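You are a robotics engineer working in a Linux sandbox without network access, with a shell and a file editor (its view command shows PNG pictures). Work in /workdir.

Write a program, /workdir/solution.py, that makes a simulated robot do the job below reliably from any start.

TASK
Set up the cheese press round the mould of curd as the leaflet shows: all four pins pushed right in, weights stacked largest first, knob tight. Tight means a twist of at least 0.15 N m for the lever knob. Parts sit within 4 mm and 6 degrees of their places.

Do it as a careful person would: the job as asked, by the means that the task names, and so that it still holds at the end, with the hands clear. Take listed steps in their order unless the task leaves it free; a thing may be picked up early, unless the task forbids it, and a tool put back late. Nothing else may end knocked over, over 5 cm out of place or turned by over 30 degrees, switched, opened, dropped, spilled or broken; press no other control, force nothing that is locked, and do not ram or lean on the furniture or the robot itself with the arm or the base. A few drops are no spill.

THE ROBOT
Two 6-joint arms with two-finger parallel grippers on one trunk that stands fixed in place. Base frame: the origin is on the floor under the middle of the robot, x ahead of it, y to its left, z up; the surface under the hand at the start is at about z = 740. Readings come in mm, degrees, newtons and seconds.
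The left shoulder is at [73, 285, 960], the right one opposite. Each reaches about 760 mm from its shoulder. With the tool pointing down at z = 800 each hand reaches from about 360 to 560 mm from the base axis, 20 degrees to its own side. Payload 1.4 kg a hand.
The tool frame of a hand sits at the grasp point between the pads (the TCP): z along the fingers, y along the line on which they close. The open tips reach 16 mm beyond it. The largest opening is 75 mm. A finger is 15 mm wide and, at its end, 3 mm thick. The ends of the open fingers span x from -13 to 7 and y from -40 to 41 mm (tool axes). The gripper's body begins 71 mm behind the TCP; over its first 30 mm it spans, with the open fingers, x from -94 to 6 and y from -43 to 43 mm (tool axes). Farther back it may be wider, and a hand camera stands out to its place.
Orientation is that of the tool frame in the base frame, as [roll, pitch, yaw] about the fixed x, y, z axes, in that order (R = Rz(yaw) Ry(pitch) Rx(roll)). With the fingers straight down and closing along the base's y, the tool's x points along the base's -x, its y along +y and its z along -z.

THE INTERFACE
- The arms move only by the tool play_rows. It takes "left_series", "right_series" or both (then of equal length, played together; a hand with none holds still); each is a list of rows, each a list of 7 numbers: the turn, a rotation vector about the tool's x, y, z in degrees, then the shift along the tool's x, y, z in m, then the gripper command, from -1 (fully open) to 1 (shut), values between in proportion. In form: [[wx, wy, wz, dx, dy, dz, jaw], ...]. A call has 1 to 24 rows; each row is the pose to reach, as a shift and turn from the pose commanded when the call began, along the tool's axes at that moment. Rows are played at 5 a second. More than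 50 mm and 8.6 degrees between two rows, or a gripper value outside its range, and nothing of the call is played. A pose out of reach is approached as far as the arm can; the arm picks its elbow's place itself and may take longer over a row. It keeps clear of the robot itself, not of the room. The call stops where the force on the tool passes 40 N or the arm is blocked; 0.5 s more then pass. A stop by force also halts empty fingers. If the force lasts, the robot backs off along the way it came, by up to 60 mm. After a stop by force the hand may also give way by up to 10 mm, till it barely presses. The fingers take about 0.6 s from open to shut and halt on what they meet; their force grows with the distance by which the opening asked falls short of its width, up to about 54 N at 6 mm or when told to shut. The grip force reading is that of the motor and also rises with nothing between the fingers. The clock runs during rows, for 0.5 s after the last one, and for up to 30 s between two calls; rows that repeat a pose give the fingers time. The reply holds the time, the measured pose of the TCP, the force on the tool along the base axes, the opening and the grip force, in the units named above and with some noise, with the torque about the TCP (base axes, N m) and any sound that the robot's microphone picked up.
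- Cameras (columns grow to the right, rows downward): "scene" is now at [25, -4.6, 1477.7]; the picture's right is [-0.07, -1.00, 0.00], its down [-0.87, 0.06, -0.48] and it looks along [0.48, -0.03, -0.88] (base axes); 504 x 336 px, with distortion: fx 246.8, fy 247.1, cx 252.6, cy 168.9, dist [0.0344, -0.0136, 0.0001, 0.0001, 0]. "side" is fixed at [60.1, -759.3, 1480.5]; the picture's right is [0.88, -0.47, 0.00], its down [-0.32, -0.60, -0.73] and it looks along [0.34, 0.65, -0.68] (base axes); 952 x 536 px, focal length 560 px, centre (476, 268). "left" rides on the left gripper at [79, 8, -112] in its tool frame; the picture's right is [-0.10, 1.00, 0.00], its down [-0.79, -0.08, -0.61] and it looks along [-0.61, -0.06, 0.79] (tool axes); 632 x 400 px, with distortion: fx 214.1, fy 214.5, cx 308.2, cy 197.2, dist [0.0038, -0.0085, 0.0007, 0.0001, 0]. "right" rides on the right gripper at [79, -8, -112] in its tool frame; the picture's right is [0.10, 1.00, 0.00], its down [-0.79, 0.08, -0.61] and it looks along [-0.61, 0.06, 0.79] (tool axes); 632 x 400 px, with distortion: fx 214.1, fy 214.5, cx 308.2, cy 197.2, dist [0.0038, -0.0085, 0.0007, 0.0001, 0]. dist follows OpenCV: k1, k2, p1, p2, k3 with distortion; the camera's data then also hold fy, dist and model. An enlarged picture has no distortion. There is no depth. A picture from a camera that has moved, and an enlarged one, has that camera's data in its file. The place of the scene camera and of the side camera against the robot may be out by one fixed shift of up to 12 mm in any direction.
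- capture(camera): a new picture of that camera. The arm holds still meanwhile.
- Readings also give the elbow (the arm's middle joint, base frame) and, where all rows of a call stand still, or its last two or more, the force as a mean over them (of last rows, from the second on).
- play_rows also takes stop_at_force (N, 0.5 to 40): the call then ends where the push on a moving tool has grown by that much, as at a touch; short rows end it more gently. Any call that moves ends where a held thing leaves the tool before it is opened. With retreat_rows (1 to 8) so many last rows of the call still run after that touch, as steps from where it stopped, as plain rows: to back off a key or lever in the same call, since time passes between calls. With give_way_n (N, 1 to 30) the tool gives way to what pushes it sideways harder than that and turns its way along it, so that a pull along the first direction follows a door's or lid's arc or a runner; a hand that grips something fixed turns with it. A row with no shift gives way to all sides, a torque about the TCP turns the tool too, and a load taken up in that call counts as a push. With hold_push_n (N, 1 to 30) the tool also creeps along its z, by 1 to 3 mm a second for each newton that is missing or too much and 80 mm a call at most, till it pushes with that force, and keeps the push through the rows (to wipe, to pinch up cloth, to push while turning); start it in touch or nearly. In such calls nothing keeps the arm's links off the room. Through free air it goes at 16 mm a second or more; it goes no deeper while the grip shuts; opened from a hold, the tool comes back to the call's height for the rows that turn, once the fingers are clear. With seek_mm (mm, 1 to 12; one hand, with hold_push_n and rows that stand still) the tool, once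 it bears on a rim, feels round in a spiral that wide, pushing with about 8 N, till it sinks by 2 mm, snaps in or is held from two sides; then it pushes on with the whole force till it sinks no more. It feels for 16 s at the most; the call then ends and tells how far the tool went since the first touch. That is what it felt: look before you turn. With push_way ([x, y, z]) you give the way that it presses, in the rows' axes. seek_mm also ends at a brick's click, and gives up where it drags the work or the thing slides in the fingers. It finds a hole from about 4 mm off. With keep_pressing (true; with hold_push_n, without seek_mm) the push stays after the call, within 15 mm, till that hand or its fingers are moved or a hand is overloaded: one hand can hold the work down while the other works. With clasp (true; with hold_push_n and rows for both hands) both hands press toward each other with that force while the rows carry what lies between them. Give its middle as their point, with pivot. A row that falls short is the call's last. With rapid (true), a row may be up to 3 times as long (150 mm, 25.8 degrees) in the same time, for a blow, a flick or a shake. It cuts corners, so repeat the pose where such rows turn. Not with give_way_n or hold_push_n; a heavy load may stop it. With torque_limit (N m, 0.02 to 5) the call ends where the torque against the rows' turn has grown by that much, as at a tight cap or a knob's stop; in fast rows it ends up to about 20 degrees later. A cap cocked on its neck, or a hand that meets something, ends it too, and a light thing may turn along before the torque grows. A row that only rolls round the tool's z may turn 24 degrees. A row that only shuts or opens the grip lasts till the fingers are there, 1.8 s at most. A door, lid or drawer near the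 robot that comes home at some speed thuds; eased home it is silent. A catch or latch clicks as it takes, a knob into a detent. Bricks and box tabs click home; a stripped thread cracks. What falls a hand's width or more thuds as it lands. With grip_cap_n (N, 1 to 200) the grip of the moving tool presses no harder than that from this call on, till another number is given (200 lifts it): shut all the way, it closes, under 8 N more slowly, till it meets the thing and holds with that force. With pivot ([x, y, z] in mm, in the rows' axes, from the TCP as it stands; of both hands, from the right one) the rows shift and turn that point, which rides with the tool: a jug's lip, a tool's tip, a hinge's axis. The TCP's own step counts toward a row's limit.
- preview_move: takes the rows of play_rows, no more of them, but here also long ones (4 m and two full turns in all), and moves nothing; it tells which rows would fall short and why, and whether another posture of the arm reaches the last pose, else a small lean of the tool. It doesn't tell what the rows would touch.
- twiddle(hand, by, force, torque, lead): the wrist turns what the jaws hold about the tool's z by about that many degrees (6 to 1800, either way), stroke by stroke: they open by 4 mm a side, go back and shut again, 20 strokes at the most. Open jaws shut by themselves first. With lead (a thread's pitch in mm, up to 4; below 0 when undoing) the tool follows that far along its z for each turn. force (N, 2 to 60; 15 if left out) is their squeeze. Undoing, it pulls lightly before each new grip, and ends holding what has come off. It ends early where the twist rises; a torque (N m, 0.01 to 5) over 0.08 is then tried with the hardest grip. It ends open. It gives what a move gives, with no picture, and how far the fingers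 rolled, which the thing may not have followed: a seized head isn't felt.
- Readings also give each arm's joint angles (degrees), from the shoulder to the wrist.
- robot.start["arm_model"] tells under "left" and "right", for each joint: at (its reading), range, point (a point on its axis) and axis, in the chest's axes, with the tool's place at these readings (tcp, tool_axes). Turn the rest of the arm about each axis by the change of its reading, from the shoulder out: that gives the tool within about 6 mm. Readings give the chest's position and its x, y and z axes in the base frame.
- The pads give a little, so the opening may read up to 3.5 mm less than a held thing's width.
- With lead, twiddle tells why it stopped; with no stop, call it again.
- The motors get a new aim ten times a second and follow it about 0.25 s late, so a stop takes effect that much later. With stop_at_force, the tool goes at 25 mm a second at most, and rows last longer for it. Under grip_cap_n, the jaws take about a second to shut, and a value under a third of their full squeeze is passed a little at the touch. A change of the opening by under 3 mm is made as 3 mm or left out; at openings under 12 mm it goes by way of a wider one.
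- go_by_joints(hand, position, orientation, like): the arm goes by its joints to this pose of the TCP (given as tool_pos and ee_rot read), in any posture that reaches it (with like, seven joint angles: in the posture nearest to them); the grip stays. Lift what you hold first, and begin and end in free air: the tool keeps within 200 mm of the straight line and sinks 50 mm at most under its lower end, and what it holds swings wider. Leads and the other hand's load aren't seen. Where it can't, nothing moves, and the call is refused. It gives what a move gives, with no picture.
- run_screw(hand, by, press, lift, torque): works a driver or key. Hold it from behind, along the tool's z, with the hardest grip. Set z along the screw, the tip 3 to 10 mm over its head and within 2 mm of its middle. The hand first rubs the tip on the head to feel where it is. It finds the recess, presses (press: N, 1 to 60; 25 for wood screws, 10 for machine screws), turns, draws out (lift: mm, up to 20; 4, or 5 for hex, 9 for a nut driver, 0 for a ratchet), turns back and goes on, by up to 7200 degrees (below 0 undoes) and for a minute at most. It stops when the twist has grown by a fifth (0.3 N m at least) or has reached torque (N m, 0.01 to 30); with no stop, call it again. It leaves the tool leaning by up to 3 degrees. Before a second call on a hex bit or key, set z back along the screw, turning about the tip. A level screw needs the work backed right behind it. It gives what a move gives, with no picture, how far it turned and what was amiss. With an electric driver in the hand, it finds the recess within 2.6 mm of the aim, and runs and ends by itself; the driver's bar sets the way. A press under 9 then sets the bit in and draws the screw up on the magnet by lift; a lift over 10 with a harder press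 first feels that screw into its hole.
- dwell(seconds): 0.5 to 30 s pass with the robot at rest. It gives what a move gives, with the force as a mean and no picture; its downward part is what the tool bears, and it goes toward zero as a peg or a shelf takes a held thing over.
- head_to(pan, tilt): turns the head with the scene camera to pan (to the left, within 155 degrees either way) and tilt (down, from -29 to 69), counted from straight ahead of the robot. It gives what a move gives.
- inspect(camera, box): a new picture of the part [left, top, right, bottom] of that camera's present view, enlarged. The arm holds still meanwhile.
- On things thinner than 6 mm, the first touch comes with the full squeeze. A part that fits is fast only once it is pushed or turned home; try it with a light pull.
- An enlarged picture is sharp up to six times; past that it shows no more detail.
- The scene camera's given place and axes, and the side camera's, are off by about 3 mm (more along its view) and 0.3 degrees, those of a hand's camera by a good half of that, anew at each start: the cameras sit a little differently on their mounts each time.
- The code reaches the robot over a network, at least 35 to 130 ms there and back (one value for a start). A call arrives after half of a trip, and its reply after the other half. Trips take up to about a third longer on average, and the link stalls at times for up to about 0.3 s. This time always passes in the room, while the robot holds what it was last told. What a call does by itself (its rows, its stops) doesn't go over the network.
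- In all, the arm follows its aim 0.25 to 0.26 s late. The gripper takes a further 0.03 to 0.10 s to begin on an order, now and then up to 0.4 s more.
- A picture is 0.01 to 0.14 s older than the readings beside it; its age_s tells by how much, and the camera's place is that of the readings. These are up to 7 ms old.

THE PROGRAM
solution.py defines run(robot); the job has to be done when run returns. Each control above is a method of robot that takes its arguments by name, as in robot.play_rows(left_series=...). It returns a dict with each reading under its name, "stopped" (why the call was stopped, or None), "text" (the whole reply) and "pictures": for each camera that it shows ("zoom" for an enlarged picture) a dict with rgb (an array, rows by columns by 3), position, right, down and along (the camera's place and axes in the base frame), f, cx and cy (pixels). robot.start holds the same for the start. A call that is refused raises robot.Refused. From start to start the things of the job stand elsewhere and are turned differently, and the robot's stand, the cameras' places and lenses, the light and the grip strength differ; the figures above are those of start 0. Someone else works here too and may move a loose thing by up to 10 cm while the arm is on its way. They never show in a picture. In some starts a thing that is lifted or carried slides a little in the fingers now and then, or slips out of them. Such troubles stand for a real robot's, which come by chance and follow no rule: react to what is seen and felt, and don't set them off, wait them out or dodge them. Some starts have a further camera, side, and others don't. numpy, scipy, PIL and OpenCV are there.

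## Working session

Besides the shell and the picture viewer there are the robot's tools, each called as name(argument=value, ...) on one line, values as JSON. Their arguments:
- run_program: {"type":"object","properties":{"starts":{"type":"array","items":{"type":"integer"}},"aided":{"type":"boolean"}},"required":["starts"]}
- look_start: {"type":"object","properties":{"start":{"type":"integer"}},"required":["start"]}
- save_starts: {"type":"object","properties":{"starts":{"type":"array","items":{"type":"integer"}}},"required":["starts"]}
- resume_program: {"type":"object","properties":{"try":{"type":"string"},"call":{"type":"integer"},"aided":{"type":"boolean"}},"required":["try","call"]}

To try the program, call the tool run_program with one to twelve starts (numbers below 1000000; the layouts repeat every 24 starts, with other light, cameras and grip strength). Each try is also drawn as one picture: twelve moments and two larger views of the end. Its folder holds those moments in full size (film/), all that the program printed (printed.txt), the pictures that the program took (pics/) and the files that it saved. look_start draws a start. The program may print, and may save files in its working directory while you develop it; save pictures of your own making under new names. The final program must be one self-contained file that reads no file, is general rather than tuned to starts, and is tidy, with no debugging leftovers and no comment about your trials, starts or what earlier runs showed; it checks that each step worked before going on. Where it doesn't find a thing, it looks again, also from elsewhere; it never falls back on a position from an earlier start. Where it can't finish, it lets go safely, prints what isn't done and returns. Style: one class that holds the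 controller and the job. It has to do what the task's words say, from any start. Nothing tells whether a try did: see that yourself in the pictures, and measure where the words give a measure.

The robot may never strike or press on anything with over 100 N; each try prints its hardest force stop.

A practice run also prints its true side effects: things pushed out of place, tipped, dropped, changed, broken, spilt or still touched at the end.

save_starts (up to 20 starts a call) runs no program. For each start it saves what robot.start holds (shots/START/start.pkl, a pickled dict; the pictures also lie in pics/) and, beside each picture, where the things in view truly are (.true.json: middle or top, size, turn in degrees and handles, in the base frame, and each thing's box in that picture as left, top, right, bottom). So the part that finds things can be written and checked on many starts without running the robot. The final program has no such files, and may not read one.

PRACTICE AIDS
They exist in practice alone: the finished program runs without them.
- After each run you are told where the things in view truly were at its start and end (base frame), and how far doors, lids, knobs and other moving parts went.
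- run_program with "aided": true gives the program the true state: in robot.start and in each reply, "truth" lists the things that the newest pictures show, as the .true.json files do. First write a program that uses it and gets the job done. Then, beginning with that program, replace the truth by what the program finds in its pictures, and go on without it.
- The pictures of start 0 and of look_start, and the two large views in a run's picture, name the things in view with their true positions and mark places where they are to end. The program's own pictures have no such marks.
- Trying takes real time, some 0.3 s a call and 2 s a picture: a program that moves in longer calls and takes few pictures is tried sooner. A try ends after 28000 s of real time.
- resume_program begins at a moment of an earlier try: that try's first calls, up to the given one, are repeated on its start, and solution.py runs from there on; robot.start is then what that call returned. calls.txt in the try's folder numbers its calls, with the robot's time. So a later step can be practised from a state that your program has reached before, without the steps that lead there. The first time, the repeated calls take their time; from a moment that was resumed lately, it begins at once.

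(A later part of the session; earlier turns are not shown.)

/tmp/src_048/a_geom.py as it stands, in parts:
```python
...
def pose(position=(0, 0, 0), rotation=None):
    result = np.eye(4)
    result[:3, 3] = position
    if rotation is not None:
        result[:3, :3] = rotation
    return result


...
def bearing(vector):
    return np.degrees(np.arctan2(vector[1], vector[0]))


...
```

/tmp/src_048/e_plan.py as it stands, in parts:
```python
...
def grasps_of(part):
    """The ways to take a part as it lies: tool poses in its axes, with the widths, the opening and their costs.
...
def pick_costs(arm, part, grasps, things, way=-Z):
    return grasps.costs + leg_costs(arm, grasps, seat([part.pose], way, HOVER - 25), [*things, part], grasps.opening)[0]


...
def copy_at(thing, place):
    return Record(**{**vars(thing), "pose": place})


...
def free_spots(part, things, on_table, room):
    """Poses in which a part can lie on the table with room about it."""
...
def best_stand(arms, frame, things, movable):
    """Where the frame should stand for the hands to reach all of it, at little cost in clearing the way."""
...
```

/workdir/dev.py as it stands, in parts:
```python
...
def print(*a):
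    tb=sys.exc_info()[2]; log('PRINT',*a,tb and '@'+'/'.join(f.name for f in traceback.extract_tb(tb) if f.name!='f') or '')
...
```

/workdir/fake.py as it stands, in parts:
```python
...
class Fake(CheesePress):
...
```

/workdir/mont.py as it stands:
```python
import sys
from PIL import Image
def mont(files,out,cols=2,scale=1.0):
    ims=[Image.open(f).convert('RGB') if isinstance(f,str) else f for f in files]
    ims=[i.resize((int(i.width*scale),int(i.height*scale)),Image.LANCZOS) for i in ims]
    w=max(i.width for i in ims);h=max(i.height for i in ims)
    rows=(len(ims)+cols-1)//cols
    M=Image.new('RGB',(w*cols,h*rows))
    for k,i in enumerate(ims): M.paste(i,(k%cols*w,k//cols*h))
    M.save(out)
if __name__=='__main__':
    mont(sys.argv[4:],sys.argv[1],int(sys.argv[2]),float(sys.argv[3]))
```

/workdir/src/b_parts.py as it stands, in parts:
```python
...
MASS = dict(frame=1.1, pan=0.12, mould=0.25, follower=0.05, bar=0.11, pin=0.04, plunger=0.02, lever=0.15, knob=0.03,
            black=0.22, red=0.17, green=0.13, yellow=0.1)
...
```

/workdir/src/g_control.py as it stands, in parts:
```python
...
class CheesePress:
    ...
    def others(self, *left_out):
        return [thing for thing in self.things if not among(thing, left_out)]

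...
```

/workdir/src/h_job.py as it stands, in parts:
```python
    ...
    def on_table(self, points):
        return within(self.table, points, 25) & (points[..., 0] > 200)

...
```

```bash
cd /workdir/src; cat g_control.py; cat d_arm.py; cat b_parts.py
```

```text
# ------------------------------------------------------------------------------------------ the robot

ORDER = ("pan", "mould", "follower", "bar", "pin0", "pin1", "plunger", "lever", "pin2", "pin3", *WEIGHTS, "knob")
LEADS = dict(bar=[(-85, 0, 0), (85, 0, 0)], lever=[(PIVOT, 0, 0), (PIVOT + POSTS[1] - POSTS[0], 0, 0)], pin=[(35, 0, 0)])
PECKS = np.array([0.55 * np.sqrt(k) * np.array([np.cos(2.4 * k), np.sin(2.4 * k)]) for k in range(10)])
# How a seated part may be turned and shifted.
SEATED = dict(pin=(1.0, (4, 0.4, 0.4)), plunger=(0.7, (1, 1, 3)), knob=((1, 1, 20), (1, 1, 3)))
# Why pictures may not fit: a shift of the press or offsets of the joints, and how much better each has to fit.
DOUBTS = ((0, 0, 0), (12, 0, 0.1), (0, 1.5, 0.11), (0, 2.5, 0.14))
SHOWN = dict(pin=0.22, frame=0.3, bar=0.55, lever=0.45)  # the share of its edges that a part shows at the least
# The ways in which a held part may have moved: turns and shifts in tool axes, and how much better each has to fit.
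SLIPS = ((0.5, 0.5, 0), (0.3, (4, 0.7, 4), 0.06), ((1, 7, 2), 0.3, 0.06), ((3.7, 9.7, 5.2), (6.7, 2.2, 6.7), 0.16))
HIDING = ("bar", "lever")  # parts that hide their seats from the hand that holds them
ROOMS = (32.0, 18.0)  # the room to be left about a part that is laid down: as wished for, and at the least
GATE = 3.0  # how far before the rim of its seat a part is lined up
LEAST_RUN = np.array([0.5, 0.8, 0.8, 1, 1, 1])
SOFT_GRIP = 8.0  # the squeeze (N) that lets a pin swivel into line with its hole
TIGHT = 0.27  # the twist (N m) at which the knob is left
SURE, CERTAIN = 0.62, 0.9  # the scores from which a search counts as a find, and from which it goes no further
ATTEMPTS = 8


class CheesePress:
    """The controller of the two arms, and the job."""

    def __init__(self, robot):
        self.robot, start = robot, robot.start
        self.parts, self.fixtures = {}, [Record(kind="robot", form=SHAPES["robot"], pose=pose())]
        self.head, self.head_fault, self.table = None, pose(), None
        self.rack = []  # the pins' rest, and the pins that still lie in it
        self.arms = [make_arm(name, start["arm_model"][name], np.array(start["chest position"]))
                     for name in ("left", "right")]
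        for arm in self.arms:
            arm.command = self.read_pose(start, arm)
            arm.motor = arm.link = angles_for(arm, arm.command)
            arm.opening, arm.jaw, arm.held, arm.centre = 75.0, -1.0, None, np.zeros(3)
            self.calibrate_lens(arm, start["pictures"][arm.name], start)

    @property
    def things(self):
        return [part for part in self.parts.values() if part.pose is not None] + self.fixtures

    def others(self, *left_out):
        return [thing for thing in self.things if not among(thing, left_out)]

    # ---- moving an arm

    @staticmethod
    def read_pose(reply, arm):
        rotation = Rotation.from_euler("xyz", reply[f"{arm.name}_ee_rot"], degrees=True)
        return pose(reply[f"{arm.name}_tool_pos"], rotation.as_matrix())

    def note(self, reply, mover=None, path=()):
        """Takes in a reply's readings; the links follow the motors through the play along the mover's path."""
        for arm in self.arms:
            motor = angles_for(arm.read, self.read_pose(reply, arm))
            for angles in [*(path + motor - path[-1] if arm is mover else ()), motor]:
                arm.link = np.clip(arm.link, angles - PLAY, angles + PLAY)
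            moved = np.linalg.norm(motor - arm.motor)
            kept = np.r_[np.full(6, np.exp(-moved / 30)), np.ones(15)]
            arm.faults.mean *= kept
            arm.faults.cov *= np.outer(kept, kept)
            loosen(arm.faults, 0.2 * np.sqrt(1 - kept[:6] ** 2))
            arm.motor, arm.opening = motor, reply[f"{arm.name}_opening"]
            if arm.held:
                arm.held.pose = self.tool(arm) @ arm.in_hand
        for arm in self.arms:
            if arm.held and (arm.opening < 0.2 * arm.width or "left the tool" in str(reply["stopped"])):
                part, arm.held = arm.held, None
                part.lost = True
                self.load(arm)
                raise Trouble(f"the {part.kind} slipped out of the fingers")
        return reply

    @staticmethod
    def angles(arm):
        """Where the joints truly stand."""
        return arm.link + joint_faults(arm, arm.link)

    def tool(self, arm):
        return tool_at(arm, self.angles(arm))

    def play(self, arm, commands, **limits):
        """Sends joint angles as rows, with more rows between them where a step would be too long.

        Where the robot finds a row too near to its own body, that is given a wider berth from then on.
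        """
        tools, last, reply = [], arm.command, None
        for tool in tool_at(arm.read, np.clip(commands, arm.limits[:, 0] + 2.2, arm.limits[:, 1] - 2.2)):
            length, angle = apart(last, tool)
            count = int(max(length / 48, angle / 8.3)) + 1
            tools += [between(last, tool, k / count) for k in range(1, count + 1)]
            last = tool
        for first in range(0, len(tools), 24):
            moves = [inverse(arm.command) @ tool for tool in tools[first:first + 24]]
            rows = [[*map(float, turn_of(move)), *map(float, move[:3, 3] / 1000), arm.jaw] for move in moves]
            reply = self.robot.play_rows(**{f"{arm.name}_series": rows}, **limits)
            arm.command = arm.command @ moves[-1]
            arm.command[:3, :3] = turn(turn_of(arm.command))
            if reply["stopped"]:
                arm.command = self.read_pose(reply, arm)
                break
            if "out of reach" in reply["text"]:
                if "robot's body" in reply["text"]:
                    self.fixtures[0].pose = shifted(self.fixtures[0].pose, (5, 0, 5))
                self.pin_down(arm, reply)
                raise Trouble(f"the {arm.name} arm fell short")
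        return reply

    def pin_down(self, arm, reply):
        """Makes the pose that an arm has got to its commanded one, after a call that ended at an unknown row."""
        arm.command = self.read_pose(reply, arm)
        try:
            reply = self.robot.go_by_joints(hand=arm.name, position=reply[f"{arm.name}_tool_pos"],
                                            orientation=reply[f"{arm.name}_ee_rot"], like=reply[f"{arm.name}_joint angles"])
        except self.robot.Refused:
            loosen(arm.drag, FRICTION)
        self.note(reply)

    def drive(self, arm, path, push=None, free=True, **limits):
        """Follows true joint angles, leading each joint by its friction, play and sag; free moves refine those.

        A push is a force, or one for each step, that the tool is to exert on top of that, with its point of the tool.
        """
        if not np.isfinite(path).all():
            raise Trouble(f"the {arm.name} arm can't reach")
        links = path - joint_faults(arm, path - joint_faults(arm, path))
        link, way, motors, ways = arm.link, np.zeros(6), [], []
        for goal in links:
            moving = (np.abs(goal - link) > 0.04) | ((goal - link) * way > 0)
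            link, way = np.where(moving, goal, link), np.where(moving, np.sign(goal - link), way)
            motors.append(np.where(way == 0, arm.motor, link + way * PLAY))
            ways.append(way)
        motors, ways = np.array(motors), np.array(ways)
        per_kg = torques(arm, path, 9.81 * Z, arm.centre) / STIFFNESS
        commands = motors + arm.drag.mean[:6] + ways * arm.drag.mean[6:12] + per_kg * arm.drag.mean[12]
        if push is not None:
            commands += torques(arm, path, *push) / STIFFNESS
        travel = np.linalg.norm(motors[-1] - arm.motor)
        reply = self.play(arm, [*commands, commands[-1]], **limits)
        self.note(reply, None if reply["stopped"] else arm, motors)
        if free and reply["stopped"]:
            raise Trouble(f"the {arm.name} arm was {reply['stopped']}")
        loosen(arm.drag, np.r_[np.full(6, min(0.04 + 0.012 * travel, 0.35)), FRICTION * min(0.02 + 0.004 * travel, 0.12)])
        if free and way.any():
            rates = np.c_[np.eye(6), np.diag(way), per_kg[-1]][way != 0]
            miss, doubt = (motors[-1] - arm.motor)[way != 0], rates @ arm.drag.cov @ rates.T + 0.015 * np.eye(len(rates))
            gain = arm.drag.cov @ rates.T @ np.linalg.inv(doubt) * min(25 / (miss @ np.linalg.solve(doubt, miss) + 1e-6), 1)
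            arm.drag.mean += gain @ miss
            arm.drag.cov -= gain @ rates @ arm.drag.cov
            arm.drag.mean[6:12] = np.clip(arm.drag.mean[6:12], 0.3 * FRICTION, 2.5 * FRICTION)
        return reply

    def slide(self, arm, tool, step=12.0, **how):
        """Takes the tool straight to a pose, slowing down at the end."""
        path = line(arm, self.tool(arm), tool, step)
        last = path[-2] if len(path) > 1 else self.angles(arm)
        self.drive(arm, np.vstack([path[:-1], last + np.outer((0.6, 0.9, 1), path[-1] - last)]), **how)

    def back_off(self, arm, shift):
        """Shifts the tool as far along a straight line as the arm allows."""
        path = line(arm, self.tool(arm), shifted(self.tool(arm), shift))
        count = np.argmin(np.r_[leeway(arm, path) > min(2, leeway(arm, self.angles(arm))), False])
        if count:
            self.slide(arm, tool_at(arm, path[count - 1]))

    def withdraw(self, arm):
        """Backs the hand out of a tight place, along the roomiest of a few straight ways."""
        tool, spheres, things = self.tool(arm), self.spheres(arm), self.others(arm.held)
        shifts = [HOVER * unit(up * Z - back * tool[:3, 2]) for up, back in ((1, 0), (1, 1), (0, 1), (-0.7, 1))]
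        paths = [line(arm, tool, shifted(tool, shift), 8) for shift in shifts]
        rooms = [room_for(arm, path, spheres, things).mean() if leeway(arm, path).min() > 0 else -99 for path in paths]
        self.back_off(arm, shifts[np.argmax(rooms)])

    def run_up(self, arm, tool, way):
        """Comes to a pose along a way from a little farther back, so that friction holds each joint from a known side."""
        goal = angles_for(arm, tool)
        run = goal - angles_for(arm, shifted(tool, -14 * way))
        run = np.where(run < -0.1, -1, 1) * np.maximum(np.abs(run), LEAST_RUN)
        back = line(arm, self.tool(arm), tool_at(arm, goal - run))
        self.drive(arm, np.vstack([back, goal - np.outer((1, 0.88, 0.65, 0.42, 0.22, 0.08, 0), run)]))

    def approach(self, arm, tool, way, tolerance, points=(PAD,), tries=3):
        """Repeats the run-up till points of the tool come to their places; a miss along the way counts less."""
        for _ in range(tries):
            self.run_up(arm, tool, way)
            misses = carry(tool, points) - carry(self.tool(arm), points)
            if np.linalg.norm(misses - 0.7 * np.outer(misses @ way, way), axis=1).max() < tolerance:
                break

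    def plunge(self, arm, shift):
        """Goes on slowly from a run-up, with every joint led as it is."""
        tool = self.tool(arm)
        path = line(arm, tool, shifted(tool, shift), 1.6) - self.angles(arm)
        self.note(self.play(arm, angles_for(arm.read, arm.command) + np.vstack([path, path[-1]])))

    def spheres(self, arm, opening=None):
        rows = hand_spheres(arm, max(arm.opening, opening or 0))
        return np.vstack([rows, part_spheres(arm.held.form, arm.in_hand)]) if arm.held else rows

    def travel(self, arm, tool, opening=None):
        """Takes the tool to a pose along a free way, with empty jaws going to an opening meanwhile."""
        goal, spheres = angles_for(arm, tool), self.spheres(arm, opening)
        level = arm.in_hand[:3, 2] if arm.held and arm.held.kind == "mould" and not toppled(arm.held) else None
        if leeway(arm, goal) < 1:
            raise Trouble(f"the {arm.name} arm can't reach")
        for seed in range(5):
            corners = route(arm, self.angles(arm), goal, spheres, self.others(arm.held), level, seed)
            if corners is not None:
                break
        else:
            raise Trouble(f"no free way for the {arm.name} arm")
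        if opening:
            arm.jaw = 1 - opening / 37.5
        path = spread_out(arm, corners, 30 if arm.held else 38)
        path = np.vstack([path[0], path, path[-1], path[-1]])
        self.drive(arm, (path[:-2] + 2 * path[1:-1] + path[2:]) / 4)

    def rest(self, arm, rows=1, **limits):
        """Takes the lead off the joints, so that the arm stays where it is without pressing on anything."""
        self.drive(arm, np.array([self.angles(arm)] * rows), free=False, **limits)

    def set_jaws(self, arm, opening, **limits):
        arm.jaw = 1 - min(opening, 75) / 37.5
        self.rest(arm, 5, **limits)

    @staticmethod
    def parked(arm):
        return arm.side * arm.motor[0] > 80 and tool_at(arm, arm.motor)[2, 3] > 950

    def park(self, arm):
        if not self.parked(arm):
            self.travel(arm, aim((60, arm.side * 560, 980), arm.side * 90, 10), 75)

    # ---- looking

    def calibrate_lens(self, arm, picture, reply):
        """Finds where a hand's camera truly sits on it, from the open fingers in its picture."""
        view, tool = make_view(picture), self.read_pose(reply, arm)
        fingers = Record(form=hand_shape(reply[f"{arm.name}_opening"] - 1.3, 1.0), pose=tool)
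        fingers.form.edges = fingers.form.edges[fingers.form.edges[:, 2] > -30]
        fit([view], [fingers], [freedom([fingers], tool[:3, 3], 0, 2)], rough=1, widths=(4, 2.5))
        arm.lens = copy_at(view, inverse(fingers.pose if fingers.support > 0.4 else tool) @ view.pose)

    def steady(self, arm):
        """Waits till an arm has come to rest."""
        for _ in range(6):
            before = self.tool(arm)
            self.note(self.robot.dwell(seconds=0.5))
            if apart(before, self.tool(arm))[0] < 0.6:
                break

    def hand_view(self, arm, points=None):
        """A picture from a hand, enlarged round the points if any are given, placed where the hand truly is."""
        lens = copy_at(arm.lens, self.tool(arm) @ arm.lens.pose)
        if points is None:
            picture = self.robot.capture(camera=arm.name)["pictures"][arm.name]
        else:
            picture = self.robot.inspect(camera=arm.name, box=zoom_box(lens, points, 0.25))["pictures"]["zoom"]
        return copy_at(make_view(picture), lens.pose)

    def press_parts(self):
        return [part for part in self.parts.values() if part.mounted]

    def follow_slip(self, part, views, hand):
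        """Moves the held part in the fingers if the pictures show it clearly better elsewhere."""
        best, around = Record(merit=-1), [hand, *self.others(part)]
        for turns, shifts, handicap in SLIPS[:2] if part.kind == "pin" and len(views) == 1 else SLIPS:
            handicap *= 1 if len(views) > 1 else 2
            if best.merit < 0.8 - handicap:
                trial = copy_at(part, part.pose)
                loose = freedom([trial], carry(hand.pose, PAD), turns, shifts, hand.pose[:3, :3])
< truncated lines 275-311 >
...     fit(above, press, freedoms[-1:], [hand, *held], 1, (6, 3))
        spread = fit(above + views, press + held + loose, freedoms, [hand, self.fixtures[0]], rough, (6, 4, 2.5))
        gain = arm.faults.cov @ rates.T @ np.linalg.inv(prior)
        for _ in range(3):
            now = self.tool(arm)
            amend(arm, gain @ np.r_[turn_of(hand.pose @ inverse(now)), (hand.pose - now)[:3, 3]])
        arm.faults.cov = arm.faults.cov - gain @ (prior - modes @ spread[:6, :6] @ modes.T) @ gain.T
        if held:
            arm.in_hand = inverse(hand.pose) @ arm.held.pose
        around = press + [thing for thing in loose if thing is not focus]
        return sum(thing.seen for thing in around), sum(thing.seen * thing.support for thing in around)

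    def look(self, arm, focus=None, spots=(), seated=False, width=1.0):
        """Corrects what is believed by new pictures from a hand; spots, each a set of points, ask for enlarged ones."""
        self.steady(arm)
        views, above = [self.hand_view(arm)] + [self.hand_view(arm, points) for points in spots], []
        hand, press = Record(kind="hand", form=hand_shape(arm.opening), pose=self.tool(arm)), self.press_parts()
        if arm.held:
            self.follow_slip(arm.held, views, hand)
            if spots and arm.held.kind in HIDING:
                above = [self.head_view(carry(arm.held.pose, list(itertools.product((-120, 120), (-30, 30), (-70, 30)))))]
        records = [arm, arm.faults, hand, *views, *above, *self.things]
        start, best = snapshot(records), Record(merit=-1)
        for shift, offset, handicap in DOUBTS:
            restore(start)
            loosen(arm.faults, np.repeat((0.12, offset), 6))
            if shift and press:
                shifting = freedom(press, press[0].pose[:3, 3], (0, 0, shift / 3), (shift, shift, 0))
                fit(views[:1], press, [shifting], [hand, *self.others(*press)], 1, (6, 4))
            seen, borne = self.match(arm, hand, views, above, focus, seated, width)
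            if borne / max(seen, 150) - handicap > best.merit:
                best = Record(merit=borne / max(seen, 150) - handicap, state=snapshot(records))
            if best.merit > 0.42 or seen < 150:
                break
        restore(best.state)
        return views, [hand]


# ----------------------------------------------------------------------------------------------- arms
# An arm's angles here: bearing, upper arm from upright, elbow, wrist pitch, wrist yaw, and roll.

STIFFNESS = np.radians([80, 80, 80, 10, 10, 10])  # N m for each degree that a joint is off its command
FRICTION = np.array([0.35, 1.3, 1.1, 1.05, 0.72, 0.6])  # how far a command must lead for the joint to move
PLAY = np.array([0.2, 0.17, 0.08, 0.08, 0.09, 0.07])  # how far a link trails its motor


def make_arm(name, model, chest):
    """An arm's dimensions and joint limits, from the robot's own model of it."""
    point, axis = np.array(model["point"]) + chest, np.array(model["axis"])
    tool = pose(np.array(model["tcp"]) + chest, Rotation.from_matrix(np.transpose(model["tool_axes"])).as_matrix())
    wrist = point[6] + axis[6] * ((point[5] - point[6]) @ axis[6])
    arm = Record(name=name, side=1 if name == "left" else -1, base=np.r_[point[0, :2], point[1, 2]],
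                 links=np.r_[np.hypot(*(point[1] - point[0])[:2]),
                             np.linalg.norm(np.diff([point[1], point[3], point[4], wrist], axis=0), axis=1)],
                 tip=-carry(inverse(tool), wrist) * [1, 0, 1])
    ranges = np.array(model["range"])
    pitches = ranges[[1, 3, 4]] + (angles_for(arm, tool)[1:4] - np.array(model["at"])[[1, 3, 4]])[:, None]
    arm.limits = np.vstack([[-120, 120], pitches, ranges[5:] - ranges[5:].mean(1, keepdims=True)])
    arm.limits[2, 0] = 12.0
    arm.read = Record(base=arm.base, links=arm.links, tip=arm.tip)  # the arm as its readings take it to be
    arm.faults = belief(np.r_[np.zeros(12), 0.06, 0.05, 0.35, np.zeros(6)],
                        np.r_[np.full(6, 0.2), 0.6, 0.5, 0.5, 2.3, 1.8, 2.2, 0.03, 0.15, 0.3, 4.5, 3.5, 2, 2, 2, 2])
    offsetting = np.eye(21)  # readings are zeroed such that offsets hardly shift a hand that points straight down
    offsetting[15:18, 6:12] = -joint_rates(arm, np.array([0, 10, 80, 90, 0, 0]))[3:]
    arm.faults.cov = offsetting @ arm.faults.cov @ offsetting.T
    arm.drag = belief(np.r_[np.zeros(6), FRICTION, 0], np.r_[np.full(6, 0.4), 0.25 * FRICTION, 0])  # sag, friction, kg
    return arm


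def angles_for(arm, tools):
    """The joint angles that give tool poses; not numbers where a pose is too far off."""
    tools = np.asarray(tools)
    wrist = tools[..., :3, 3] - tools[..., :3, :3] @ arm.tip - arm.base
    swing = np.arctan2(wrist[..., 1], wrist[..., 0])
    out = np.stack([np.cos(swing), np.sin(swing), 0 * swing], -1)
    across, ahead = np.cross(Z, out), tools[..., :3, 2]
    pitch = np.arctan2((ahead * out).sum(-1), ahead[..., 2]) % (2 * np.pi)
    yaw = np.arcsin(np.clip((ahead * across).sum(-1), -1, 1))
    under = out * np.cos(pitch)[..., None] - Z * np.sin(pitch)[..., None]
    roll = np.arctan2(-(under * tools[..., :3, 1]).sum(-1), (under * tools[..., :3, 0]).sum(-1))
    offset, upper, fore, link = arm.links
    far = np.hypot(wrist[..., 0], wrist[..., 1]) - offset - link * np.sin(pitch)
    high = wrist[..., 2] - link * np.cos(pitch)
    cosine = (far ** 2 + high ** 2 - upper ** 2 - fore ** 2) / (2 * upper * fore)
    elbow = np.arccos(np.where(np.abs(cosine) <= 1, cosine, np.nan))
    lean = np.arctan2(far, high) - np.arctan2(fore * np.sin(elbow), upper + fore * np.cos(elbow))
    return np.degrees(np.stack([swing, lean, elbow, pitch - lean - elbow, yaw, roll], -1))


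def chain(arm, angles):
    """The tool poses at joint angles, with a point on each joint's axis and that axis."""
    q = np.radians(angles)[..., None]
    out = np.cos(q[..., 0, :]) * X + np.sin(q[..., 0, :]) * Y
    across, points = np.cross(Z, out), [arm.base + 0 * out, arm.base + arm.links[0] * out]
    for k in (1, 2, 3):
        pitch = q[..., 1:k + 1, :].sum(-2)
        link = np.sin(pitch) * out + np.cos(pitch) * Z
        points.append(points[-1] + arm.links[k] * link)
    under = np.cross(across, link)
    ahead = np.cos(q[..., 4, :]) * link + np.sin(q[..., 4, :]) * across
    x_axis = np.cos(q[..., 5, :]) * under + np.sin(q[..., 5, :]) * np.cross(ahead, under)
    tools = np.zeros(out.shape[:-1] + (4, 4))
    tools[..., :3, :3] = np.stack([x_axis, np.cross(ahead, x_axis), ahead], -1)
    tools[..., :3, 3], tools[..., 3, 3] = points[-1] + tools[..., :3, :3] @ arm.tip, 1
    return tools, np.stack([*points, points[-1]], -2), np.stack([Z + 0 * out, across, across, across, -under, ahead], -2)


def tool_at(arm, angles):
    return chain(arm, angles)[0]


def joint_rates(arm, angles):
    """The tool's turn and shift for a degree of each joint (6 by 6)."""
    tools, points, axes = chain(arm, angles)
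    return np.concatenate([axes, np.radians(np.cross(axes, tools[..., None, :3, 3] - points))], -1).swapaxes(-1, -2)


def torques(arm, angles, force, point):
    """The joint torques (N m) that balance a force at a point of the tool."""
    tools, points, axes = chain(arm, angles)
    levers = np.cross(axes, (tools[..., :3, :] @ np.r_[point, 1])[..., None, :] - points)
    return (levers * np.asarray(force)[..., None, :]).sum(-1) / 1000


def fault_rates(arm, angles):
    """How far the joints truly stand from their readings for a unit of each of their faults (6 by 15).

    These are offsets that hold near the present posture, lasting offsets, and the give of three joints under load.
    An arm's other six faults are shifts of its base and of its tool.
    """
    _, points, axes = chain(arm, angles)
    load = torques(arm, angles, -9.81 * Z * arm.drag.mean[12], arm.centre) - [0, 6.5, 4.5, 0.5, 0, 0]
    for joint, weight in ((2, 12.0), (3, 5.0), (4, 14.0)):
        lever = np.cross(axes[..., :joint, :], points[..., joint:joint + 1, :] - points[..., :joint, :])
        load[..., :joint] -= lever[..., 2] * weight / 1000
    same = np.broadcast_to(np.eye(6), load.shape + (6,))
    return np.concatenate([same, same, (same * load[..., None])[..., 1:4]], -1)


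def joint_faults(arm, angles):
    return fault_rates(arm, angles) @ arm.faults.mean[:15]


def tool_rates(arm, angles):
    """The tool's turn and shift for a unit of each of an arm's faults (6 by 21)."""
    shifts = np.c_[np.eye(3), tool_at(arm, angles)[:3, :3]]
    return np.c_[joint_rates(arm, angles) @ fault_rates(arm, angles), np.vstack([0 * shifts, shifts])]


def amend(arm, change):
    """Changes what is believed of an arm's faults."""
    arm.faults.mean = arm.faults.mean + change
    arm.base, arm.tip = arm.read.base + arm.faults.mean[15:18], arm.read.tip + arm.faults.mean[18:]


def belief(mean, spread):
    return Record(mean=np.array(mean, float), cov=np.diag(np.square(spread, dtype=float)))


def loosen(state, spread):
    """Widens a belief in its first few values."""
    state.cov = state.cov + np.diag(np.pad(np.square(spread), (0, len(state.cov) - len(spread))))


def snapshot(records):
    return [(record, dict(vars(record))) for record in records]


def restore(saved):
    for record, values in saved:
        vars(record).update(values)


def leeway(arm, angles):
    """How far the joint that is nearest to a limit is from it."""
    return np.nan_to_num(np.minimum(angles - arm.limits[:, 0], arm.limits[:, 1] - angles), nan=-99).min(-1)


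def aim(position, heading, tilt):
    """A tool pose with its jaws level, its fingers tilted from straight down toward the heading."""
    return pose(position, turn(Z * heading) @ turn(-Y * tilt) @ np.diag([-1.0, 1.0, -1.0]))


# ---------------------------------------------------------------------------------------------- parts
# Each part has its origin in the middle of its underside. The frame's x runs toward the long end of its base,
# and its front, where the pins go in, faces its -y. A pin has its origin in its middle, and x toward its tip.

BASE_TOP, SHOULDER, POST_TOP = 30.0, 134.0, 220.0
POSTS, AXIS = (-115.0, 55.0), -30.0
HOLES = ((POSTS[0], 158.0), (POSTS[1], 158.0), (POSTS[0], 188.5), (POSTS[1], 206.8))
PIVOT, SPINDLE, LEVER_HEIGHT = -93.8, 141.2, 20.0
THREAD_START, THREAD_END = 75.0, 68.0  # the knob's underside above the lever's
WEIGHTS = dict(black=28.0, red=25.0, green=22.0, yellow=19.0)
MASS = dict(frame=1.1, pan=0.12, mould=0.25, follower=0.05, bar=0.11, pin=0.04, plunger=0.02, lever=0.15, knob=0.03,
            black=0.22, red=0.17, green=0.13, yellow=0.1)
MASS_CENTRE = dict(frame=(-6, 0, 33), lever=(-12, 0, 12), pin=(-14, 0, 0))
FINGER = np.array([(-62, -84, 27), (-38, -38, 20), (-8, -16, 7.5), (16, -4, 2.5)])  # z, least x and thickness


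def frame_shape():
    pieces, cuts, rims = [block(320, 150, (0, BASE_TOP), "wood", 3.0)], [], []
    for x, floor in zip(POSTS, (178, 167.5)):
        span = (x - 12, x + 12)
        pieces += [block(span, 44, (BASE_TOP, SHOULDER), "wood", 1.2), block(span, 30, (SHOULDER, floor), "wood", 0.3)]
        pieces += [block(span, (9 * side, 15 * side), (floor, POST_TOP), "wood", 0.3) for side in (-1, 1)]
    pieces += [rod(4, (BASE_TOP, 36.4), "brown", (AXIS + i, j, 0), rounded=(0, 1.9))
               for i, j in itertools.product((-44.7, 44.7), repeat=2)]
    for x, z in HOLES:
        cuts.append(rod(4.7, (-30, 30), at=(x, 0, z), axis=Y))
        rims += [rod(4.7, (-half, half), at=(x, 0, z), axis=Y) for half in (9, 15)]
    return shape(pieces, cuts, rims, spacing=2.0)


def cup_shape(radius, height, floor, colour, floor_colour):
    inner = radius - 3.2
    return shape([rod(inner, (1, floor + 1), floor_colour), rod(radius, (0, height), colour)],
                 [rod(inner, (floor, 99))], [rod(inner, (-9, height))])


def bar_shape():
    holes = [[rod(10.6, z)] + [block((x - 12.6, x + 12.6), 31.2, z) for x in (-85, 85)] for z in ((-9, 30), (0, 18))]
    return shape([block(220, 50, (0, 18), "brown", 0.3)], *holes)


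def lever_shape():
    beam, end = (0, LEVER_HEIGHT), (SPINDLE, 0, 0)
    return shape([block((-157.5, -106.8), 30, (0, 36), "brown", 1.5), block((-106.8, SPINDLE), 16, beam, "brown", 1.0),
                  block((-81.2, -73.2), 26, beam, "brown", 1.0), rod(16, beam, "brown", end),
                  rod(5, (LEVER_HEIGHT, 68), "steel", end), rod(4, (68, 82), "steel", end, rounded=(0, 0.7))],
                 *[[rod(4.6, (-half, half), at=(PIVOT, 0, 10), axis=Y)] for half in (20, 8)])


def knob_shape():
    lobes = [rod(5.05, (17, 29), at=turn(Z * angle) @ X * 11.65, rounded=(1, 1)) for angle in range(0, 360, 60)]
    return shape([rod(8.7, (0, 17)), rod(13.8, (17, 29), rounded=(1, 1)), *lobes], spacing=1.0)


def pin_shape():
    """The tip's edge is counted several times over, as it tells more than the long sides."""
    form = shape([rod(8, (-35, -21.5), "steel", axis=X, rounded=(0.9, 0.9)),
                  rod(4, (-21.5, 35), "shiny", axis=X, rounded=(0, 1.9))], spacing=1.0)
    form.edges = np.repeat(form.edges, np.where(form.edges[:, 0] > 30, 5, 1), axis=0)
    return form


SHAPES = dict(
    frame=frame_shape(), bar=bar_shape(), lever=lever_shape(), pin=pin_shape(), knob=knob_shape(),
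    pan=cup_shape(58, 20, 4, "steel", "steel"), mould=cup_shape(42, 70, 40, "white", "wood"),
    follower=shape([rod(38, (0, 10), "wood", rounded=(1.4, 1.4)), rod(17, (10, 42), "wood")],
                   [rod(10.6, (32, 99))], [rod(10.6, (-9, 42))]),
    plunger=shape([rod(10, (0, 74), "wood", rounded=(1.7, 1.7))]),
    rack=shape([block((-20, 34), 165, (0, 4), "wood")]),
    leaflet=shape([hull([(x + back, y, z) for y in (-210, 210) for x, z in ((0, 0), (140, 263)) for back in span], colour)
                   for span, colour in (((0, 4), "white"), ((4, 8), "wood"))], spacing=6.0),
    unseen=shape([block((360, 900), 1600, (TABLE, 965))], spacing=500),
    robot=shape([block((-95, 173), 856, (780, 853)), rod(45, (840, 1500), at=(-45, 0, 0)),
                 *[rod(50, (840, 1010), at=(60, y, 0)) for y in (-300, 300)]], spacing=500),
    **{name: shape([rod(radius, (0, 12), name)], [rod(5.6, (-9, 20))], [rod(5.6, (0, 12))], spacing=1.0)
       for name, radius in WEIGHTS.items()})


RACK_PLACES = [pose((-1, y, 9)) for y in (-62.3, -20.8, 20.8, 62.3)]
SHAPES["full rack"] = shape([block((-20, 34), 165, (0, 4), "wood")] + [
    rod(radius, span, "steel", place[:3, 3], X) for place in RACK_PLACES for radius, span in ((8, (-35, -21.5)), (4, (-21.5, 35)))])


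def hand_shape(opening, spacing=50.0):
    """The fingers and the gripper's body in tool axes."""
    pieces = [block((-94, 6), 86, (-101, -71)), block((-94, 6), opening + 54, (-74, -62))]
    for side in (-1, 1):
        rings = [[(x, side * (opening / 2 + y), z) for x in (low, 6) for y in (0, thick)] for z, low, thick in FINGER]
        pieces += [hull(near + far) for near, far in zip(rings, rings[1:])]
    return shape(pieces, spacing=spacing)
```

```bash
cd /workdir; export OMP_NUM_THREADS=1; grep -h "WORLD\|PRINT\|HAUL" runs/049_start159/log.txt | cut -c1-400 | head -30; ls runs/049_start159 | grep -v "^L" | head -30; cat lib.py
```

```text
[7 55] WORLD frame(601,-78,91) lever(335,-51,-94) bar(430,-74,-98) pan(580,237,-0) mould(442,145,-0) follower(491,377,-0) black(370,-262,0) red(664,-469,0) green(630,-331,0) yellow(529,-407,0) plunger(361,328,-0) knob(542,-510,27) pin(390,-360,1) pin(391,-401,1) pin(391,-443,1) pin(392,-484,1) robot(39,0,0) leaflet(820,-113,7) rack(399,-422,1)
[49 500] PRINT Mishap: the frame can't be brought within reach. @persist/place_frame
[51 631] PRINT Mishap: the frame can't be brought within reach. @persist/place_frame
[53 777] PRINT Mishap: the frame can't be brought within reach. @persist/place_frame
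[55 907] PRINT Mishap: the frame can't be brought within reach. @persist/place_frame
[57 1033] PRINT Mishap: the frame can't be brought within reach. @persist/place_frame
[59 1141] PRINT Mishap: the frame can't be brought within reach. @persist/place_frame
[61 1246] PRINT Mishap: the frame can't be brought within reach. @persist/place_frame
[62 1341] PRINT Mishap: the frame can't be brought within reach. @persist/place_frame
[64 1376] PRINT Not done: standing the frame, fitting the pan, fitting the mould, fitting the follower, fitting the bar, fitting the pin0, fitting the pin1, fitting the plunger, fitting the lever, fitting the pin2, fitting the pin3, fitting the black, fitting the red, fitting the green, fitting the yellow, fitting the knob, tightening the knob. 
S0007_frame.pkl
calls.txt
film
film.png
joints.pkl
log.txt
pics
printed.txt
solution.py
import glob,pickle,sys,os,json
for _f in ('a_geom','b_parts','c_vision','d_arm','e_plan','f_search'): exec(open('/workdir/src/%s.py'%_f).read())
from PIL import Image
from mont import mont
np.set_printoptions(precision=2,suppress=True,linewidth=200)
def draw(view,things,screens=(),k=2,crop=None,gap=2.5):
    im=cv2.resize(np.clip(view.rgb,0,255).astype(np.uint8),None,fx=k,fy=k,interpolation=cv2.INTER_CUBIC)
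    e=visible_edges(view,things,screens,gap=gap)
    for p,c in zip(e.pixel,e.contrast):
        q=np.round((p+.5)*k-.5).astype(int); im[q[1]:q[1]+1+(k>2),q[0]:q[0]+1+(k>2)]=(0,255,0) if c.any() else (255,0,255)
    if crop is not None: im=im[int(crop[1]*k):int(crop[3]*k),int(crop[0]*k):int(crop[2]*k)]
    return Image.fromarray(im)
NAMES={'press frame':'frame','whey pan':'pan','cheese mould':'mould','follower disc':'follower','guide bar':'bar','plunger rod':'plunger','press lever':'lever','steel pin':'pin','black weight':'black','red weight':'red','green weight':'green','yellow weight':'yellow','lever knob':'knob'}
def truth(s):
    T={}
    for f in sorted(glob.glob(f'/workdir/shots/{s%24}/pics/*.true.json')):
        for t in json.load(open(f))['things']: T[(t['name'],tuple(t['centre']))]=t
    return list(T.values())
def true_things(T):
    out=[]
    for t in T:
        n=NAMES[t['name']];c=np.array(t['centre'])
        out.append(Record(name=n,kind=n,form=SHAPES[n],pose=upright(c,t['yaw']+90) if n=='pin' else upright([c[0],c[1],740],t['yaw'])))
    pins=[t for t in out if t.name=='pin']
    if len(pins)==4: out.append(Record(name='rack',kind='rack',form=SHAPES['rack'],pose=pose(np.mean([p.pose[:3,3] for p in pins],0)*[1,1,0]+Z*740,pins[0].pose[:3,:3])))
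    return out
def read_pose(r,h): return pose(r[h+'_tool_pos'],Rotation.from_euler('xyz',r[h+'_ee_rot'],degrees=True).as_matrix())
def wire(im,view,thing,k=1,col=(0,255,0)):
    im=np.array(im)
    for pc in thing.form.pieces:
        px=(project(view,carry(thing.pose,pc.corners))[0]+.5)*k-.5
        cv2.polylines(im,[(cv2.convexHull(px.astype(np.float32))*16).astype(np.int32)],True,col,1,cv2.LINE_AA,4)
    return Image.fromarray(im)
def ray(v,px):
    f=(np.array(px,float)-v.middle)/v.focal
    g=f.copy()
    for _ in range(5):
        s=g@g; g=f/(1+v.bend[0]*s+v.bend[1]*s*s)
    return unit(v.pose[:3,:3]@np.r_[g,1])
def onplane(v,px,z=740):
    r=ray(v,px); e=v.pose[:3,3]; return e+r*(z-e[2])/r[2]
def sideview(s,cam='side'):
    d=pickle.load(open(f'/workdir/shots/{s}/start.pkl','rb'))
    v=make_view(d['pictures'][cam]); th=true_things(truth(s))
    fit([v],th,[freedom([v],v.pose[:3,3],.4,8)],rough=True); return v
ORDER = ("pan", "mould", "follower", "bar", "pin0", "pin1", "plunger", "lever", "pin2", "pin3", *WEIGHTS, "knob")
def true_world(s):
    T=true_things(truth(s)); parts={}; fx=[Record(kind='robot',form=SHAPES['robot'],pose=pose())]; k=0
    for t in T:
        t.mounted=False; t.mishaps=0; t.lost=t.askew=False; t.refuted=[]
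        if t.kind=='rack': fx.append(t)
        elif t.kind=='pin': t.name='pin%d'%k; parts[t.name]=t; k+=1
        else: parts[t.name]=t
    return parts,fx
def tilt_of(T): return np.degrees(np.arctan2(-T[2,0],-T[2,2]))
```

```bash
cd /workdir; export OMP_NUM_THREADS=1; cat > topv.py <<'E'
import numpy as np, cv2
def top(job,g,fn,extra=(),pts=()):
    carry=g['carry']; im=np.full((800,1700,3),255,np.uint8)
    def px(p): return np.c_[850-p[:,1],950-p[:,0]].astype(np.int32)
    gx,gy=np.meshgrid(np.arange(150,950,10),np.arange(-850,850,10)); P=np.c_[gx.ravel(),gy.ravel(),gx.ravel()*0+740.]
    for q in px(P[job.on_table(P)]): cv2.circle(im,tuple(map(int,q)),1,(200,200,200),-1)
    for t,c in [(t,(0,0,0)) for t in job.things]+[(t,(0,0,255)) for t in extra]:
        for pc in t.form.pieces: cv2.polylines(im,[cv2.convexHull(px(carry(t.pose,pc.corners)))],True,c,1)
    for p in pts: cv2.circle(im,tuple(map(int,px(np.array([p]))[0])),3,(255,0,0),-1)
    cv2.imwrite(fn,im)
E
cat > t68.py <<'E'
import fake,sys,time
from fake import *
from topv import top
j=Fake(sys.argv[1]); fr=j.parts['frame']
t=time.time(); s=best_stand(j.arms,fr,j.others(fr),set(MASS)-{'pin'}); print(time.time()-t,s.pose[:2,3],bearing(s.pose[:,0]),[b.kind for b in s.blocking])
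there=copy_at(fr,s.pose); part=j.parts['bar']
taken=[*j.others(part), there, *[copy_at(fr, p) for p in s.way[::3]]]
sp=free_spots(part,taken,j.on_table,18)
top(j,vars(fake),'/tmp/top.png',[there]+[copy_at(fr, p) for p in s.way[::3]],sp[:,:3,3])
for a in j.arms: print(a.name,a.base,pick_costs(a,part,grasps_of(part),j.others(part)).min(),pick_costs(a,j.parts['lever'],grasps_of(j.parts['lever']),j.others(j.parts['lever'])).min())
E
python t68.py runs/049_start159/S0007_frame.pkl
```

```text
38.76945424079895 [490. -90.] -119.99999999999999 ['lever', 'bar', 'black']
left [ 60.2 300.1 960.1] 1.2819408106393066 1.1041618231221297
right [  60.2 -299.9  960.1] 1.0999741021619736 1.1166225477546874
```

View /tmp/top.png

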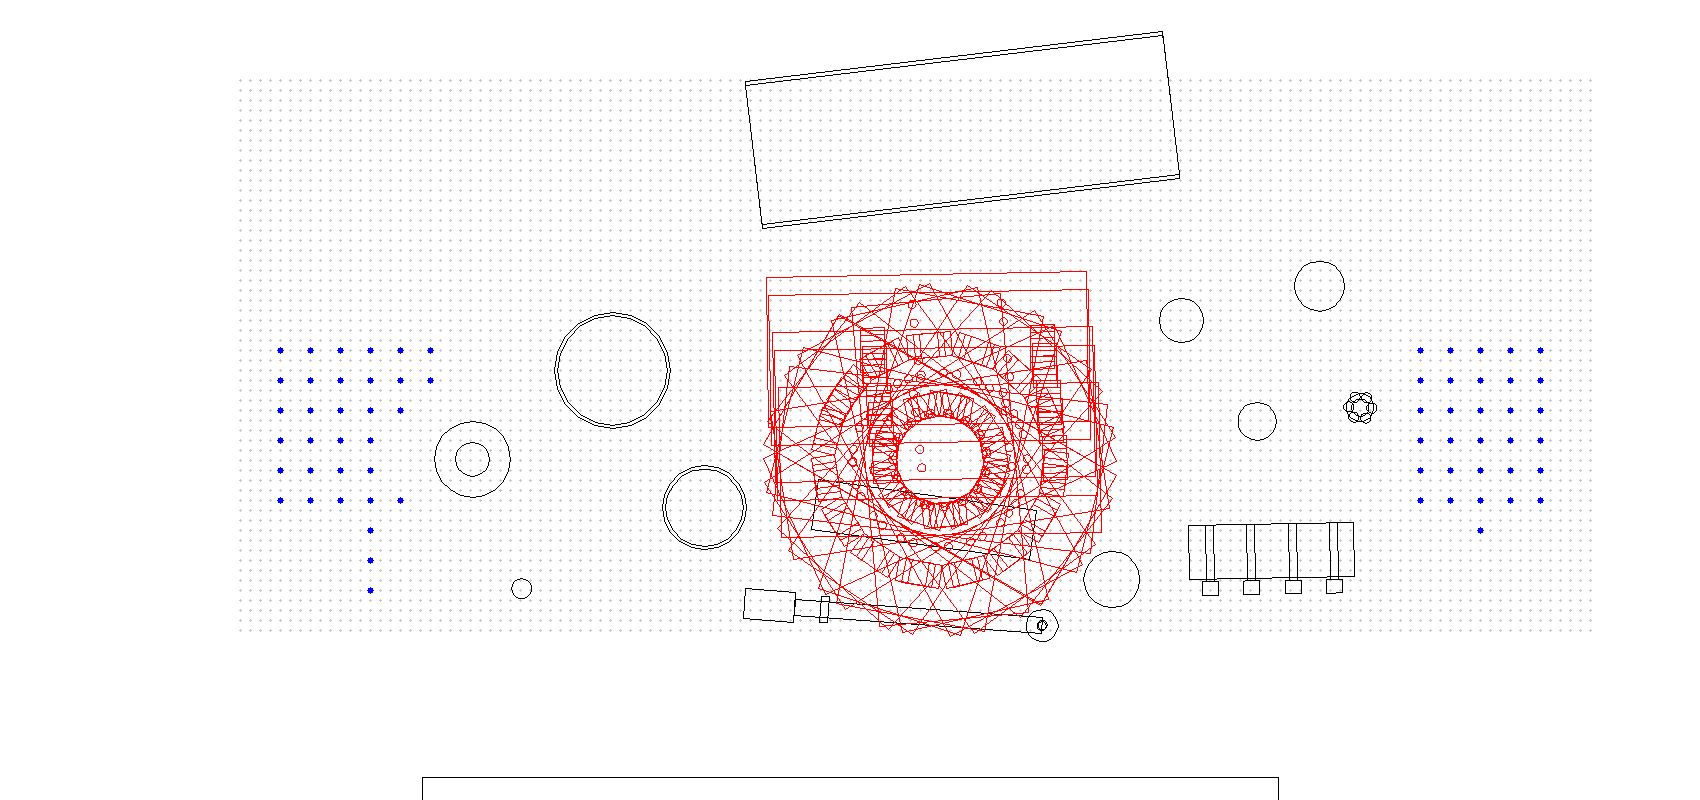

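```bash
cd /workdir; export OMP_NUM_THREADS=1; rm -rf /tmp/src_049; cp -r src /tmp/src_049; cat sub.py; grep -n "stranger" src/f_search.py; sed -n '/^def strangers/,/^def /p' src/f_search.py; sed -n '/^def shape/,/^def /p' src/a_geom.py
```

```text
def rd(f): return open(f if '.' in f and f[1]!='_' else 'src/'+f).read()
def wr(f,s): open(f if '.' in f and f[1]!='_' else 'src/'+f,'w').write(s)
def sub(f,a,b,n=1):
    s=rd(f); assert s.count(a)>=1,(f,a); wr(f,s.replace(a,b) if n==0 else s.replace(a,b,n))
def cut(f,a,b,new):
    s=rd(f); i=s.index(a); j=s.index(b,i+1) if b else len(s); wr(f,s[:i]+new+s[j:])
A,B,C,D,P,F,G,H='a_geom.py','b_parts.py','c_vision.py','d_arm.py','e_plan.py','f_search.py','g_control.py','h_job.py'
13:UNMODELLED = ("robot", "hand", "leaflet", "stranger", "unseen")  # things whose looks aren't known
196:def strangers(views, known, table):
204:    return [Record(kind="stranger", pose=pose(), form=shape(
def strangers(views, known, table):
    """Tall obstacles over the large patches of the table that neither show its colour nor are explained."""
    points = grid(WORK_AREA)
    images = [(1 - colour_shares(view)[:2].sum(0)) * ~covered(view, known).any(0) for view in views]
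    odd = (plan_view(views, images, WORK_AREA) > 0.9) & within(table, points, 10)
    count, labels = cv2.connectedComponents(cv2.morphologyEx(odd.astype(np.uint8), cv2.MORPH_OPEN, np.ones((9, 9))))
    patches = [points[labels == k] for k in range(1, count) if (labels == k).sum() * CELL ** 2 > 2500]
    rims = [cv2.boxPoints(cv2.minAreaRect(patch[:, :2].astype(np.float32))).round() for patch in patches]
    return [Record(kind="stranger", pose=pose(), form=shape(
        [hull([(*corner, z) for corner in rim for z in (TABLE, TABLE + 280)])], spacing=500)) for rim in rims]
def shape(pieces, cuts=(), rims=(), spacing=1.5):
    """A solid made of pieces less cuts, with points along its true edges; rims add only their edges.

    It is searched for by the colours of its first two pieces.
    """
    form = Record(pieces=list(pieces), cuts=list(cuts), spacing=spacing, colours={piece.colour for piece in pieces[:2]})
    corners = np.vstack([piece.corners for piece in pieces])
    form.low, form.high = corners.min(0), corners.max(0)
    form.centre, form.radius = (form.low + form.high) / 2, np.linalg.norm(form.high - form.low) / 2
    rows = np.vstack([piece_edges(piece, spacing) for piece in [*pieces, *cuts, *rims]])
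    filled = sum(distance(form, rows[:, :3] + 0.2 * (i * rows[:, 6:9] + j * rows[:, 9:12])) < 0
                 for i in (-1, 1) for j in (-1, 1))
    rows[filled != 1, 12] = 0
    form.edges = rows[filled % 2 == 1]
    return form


def outline(form, eye):
```

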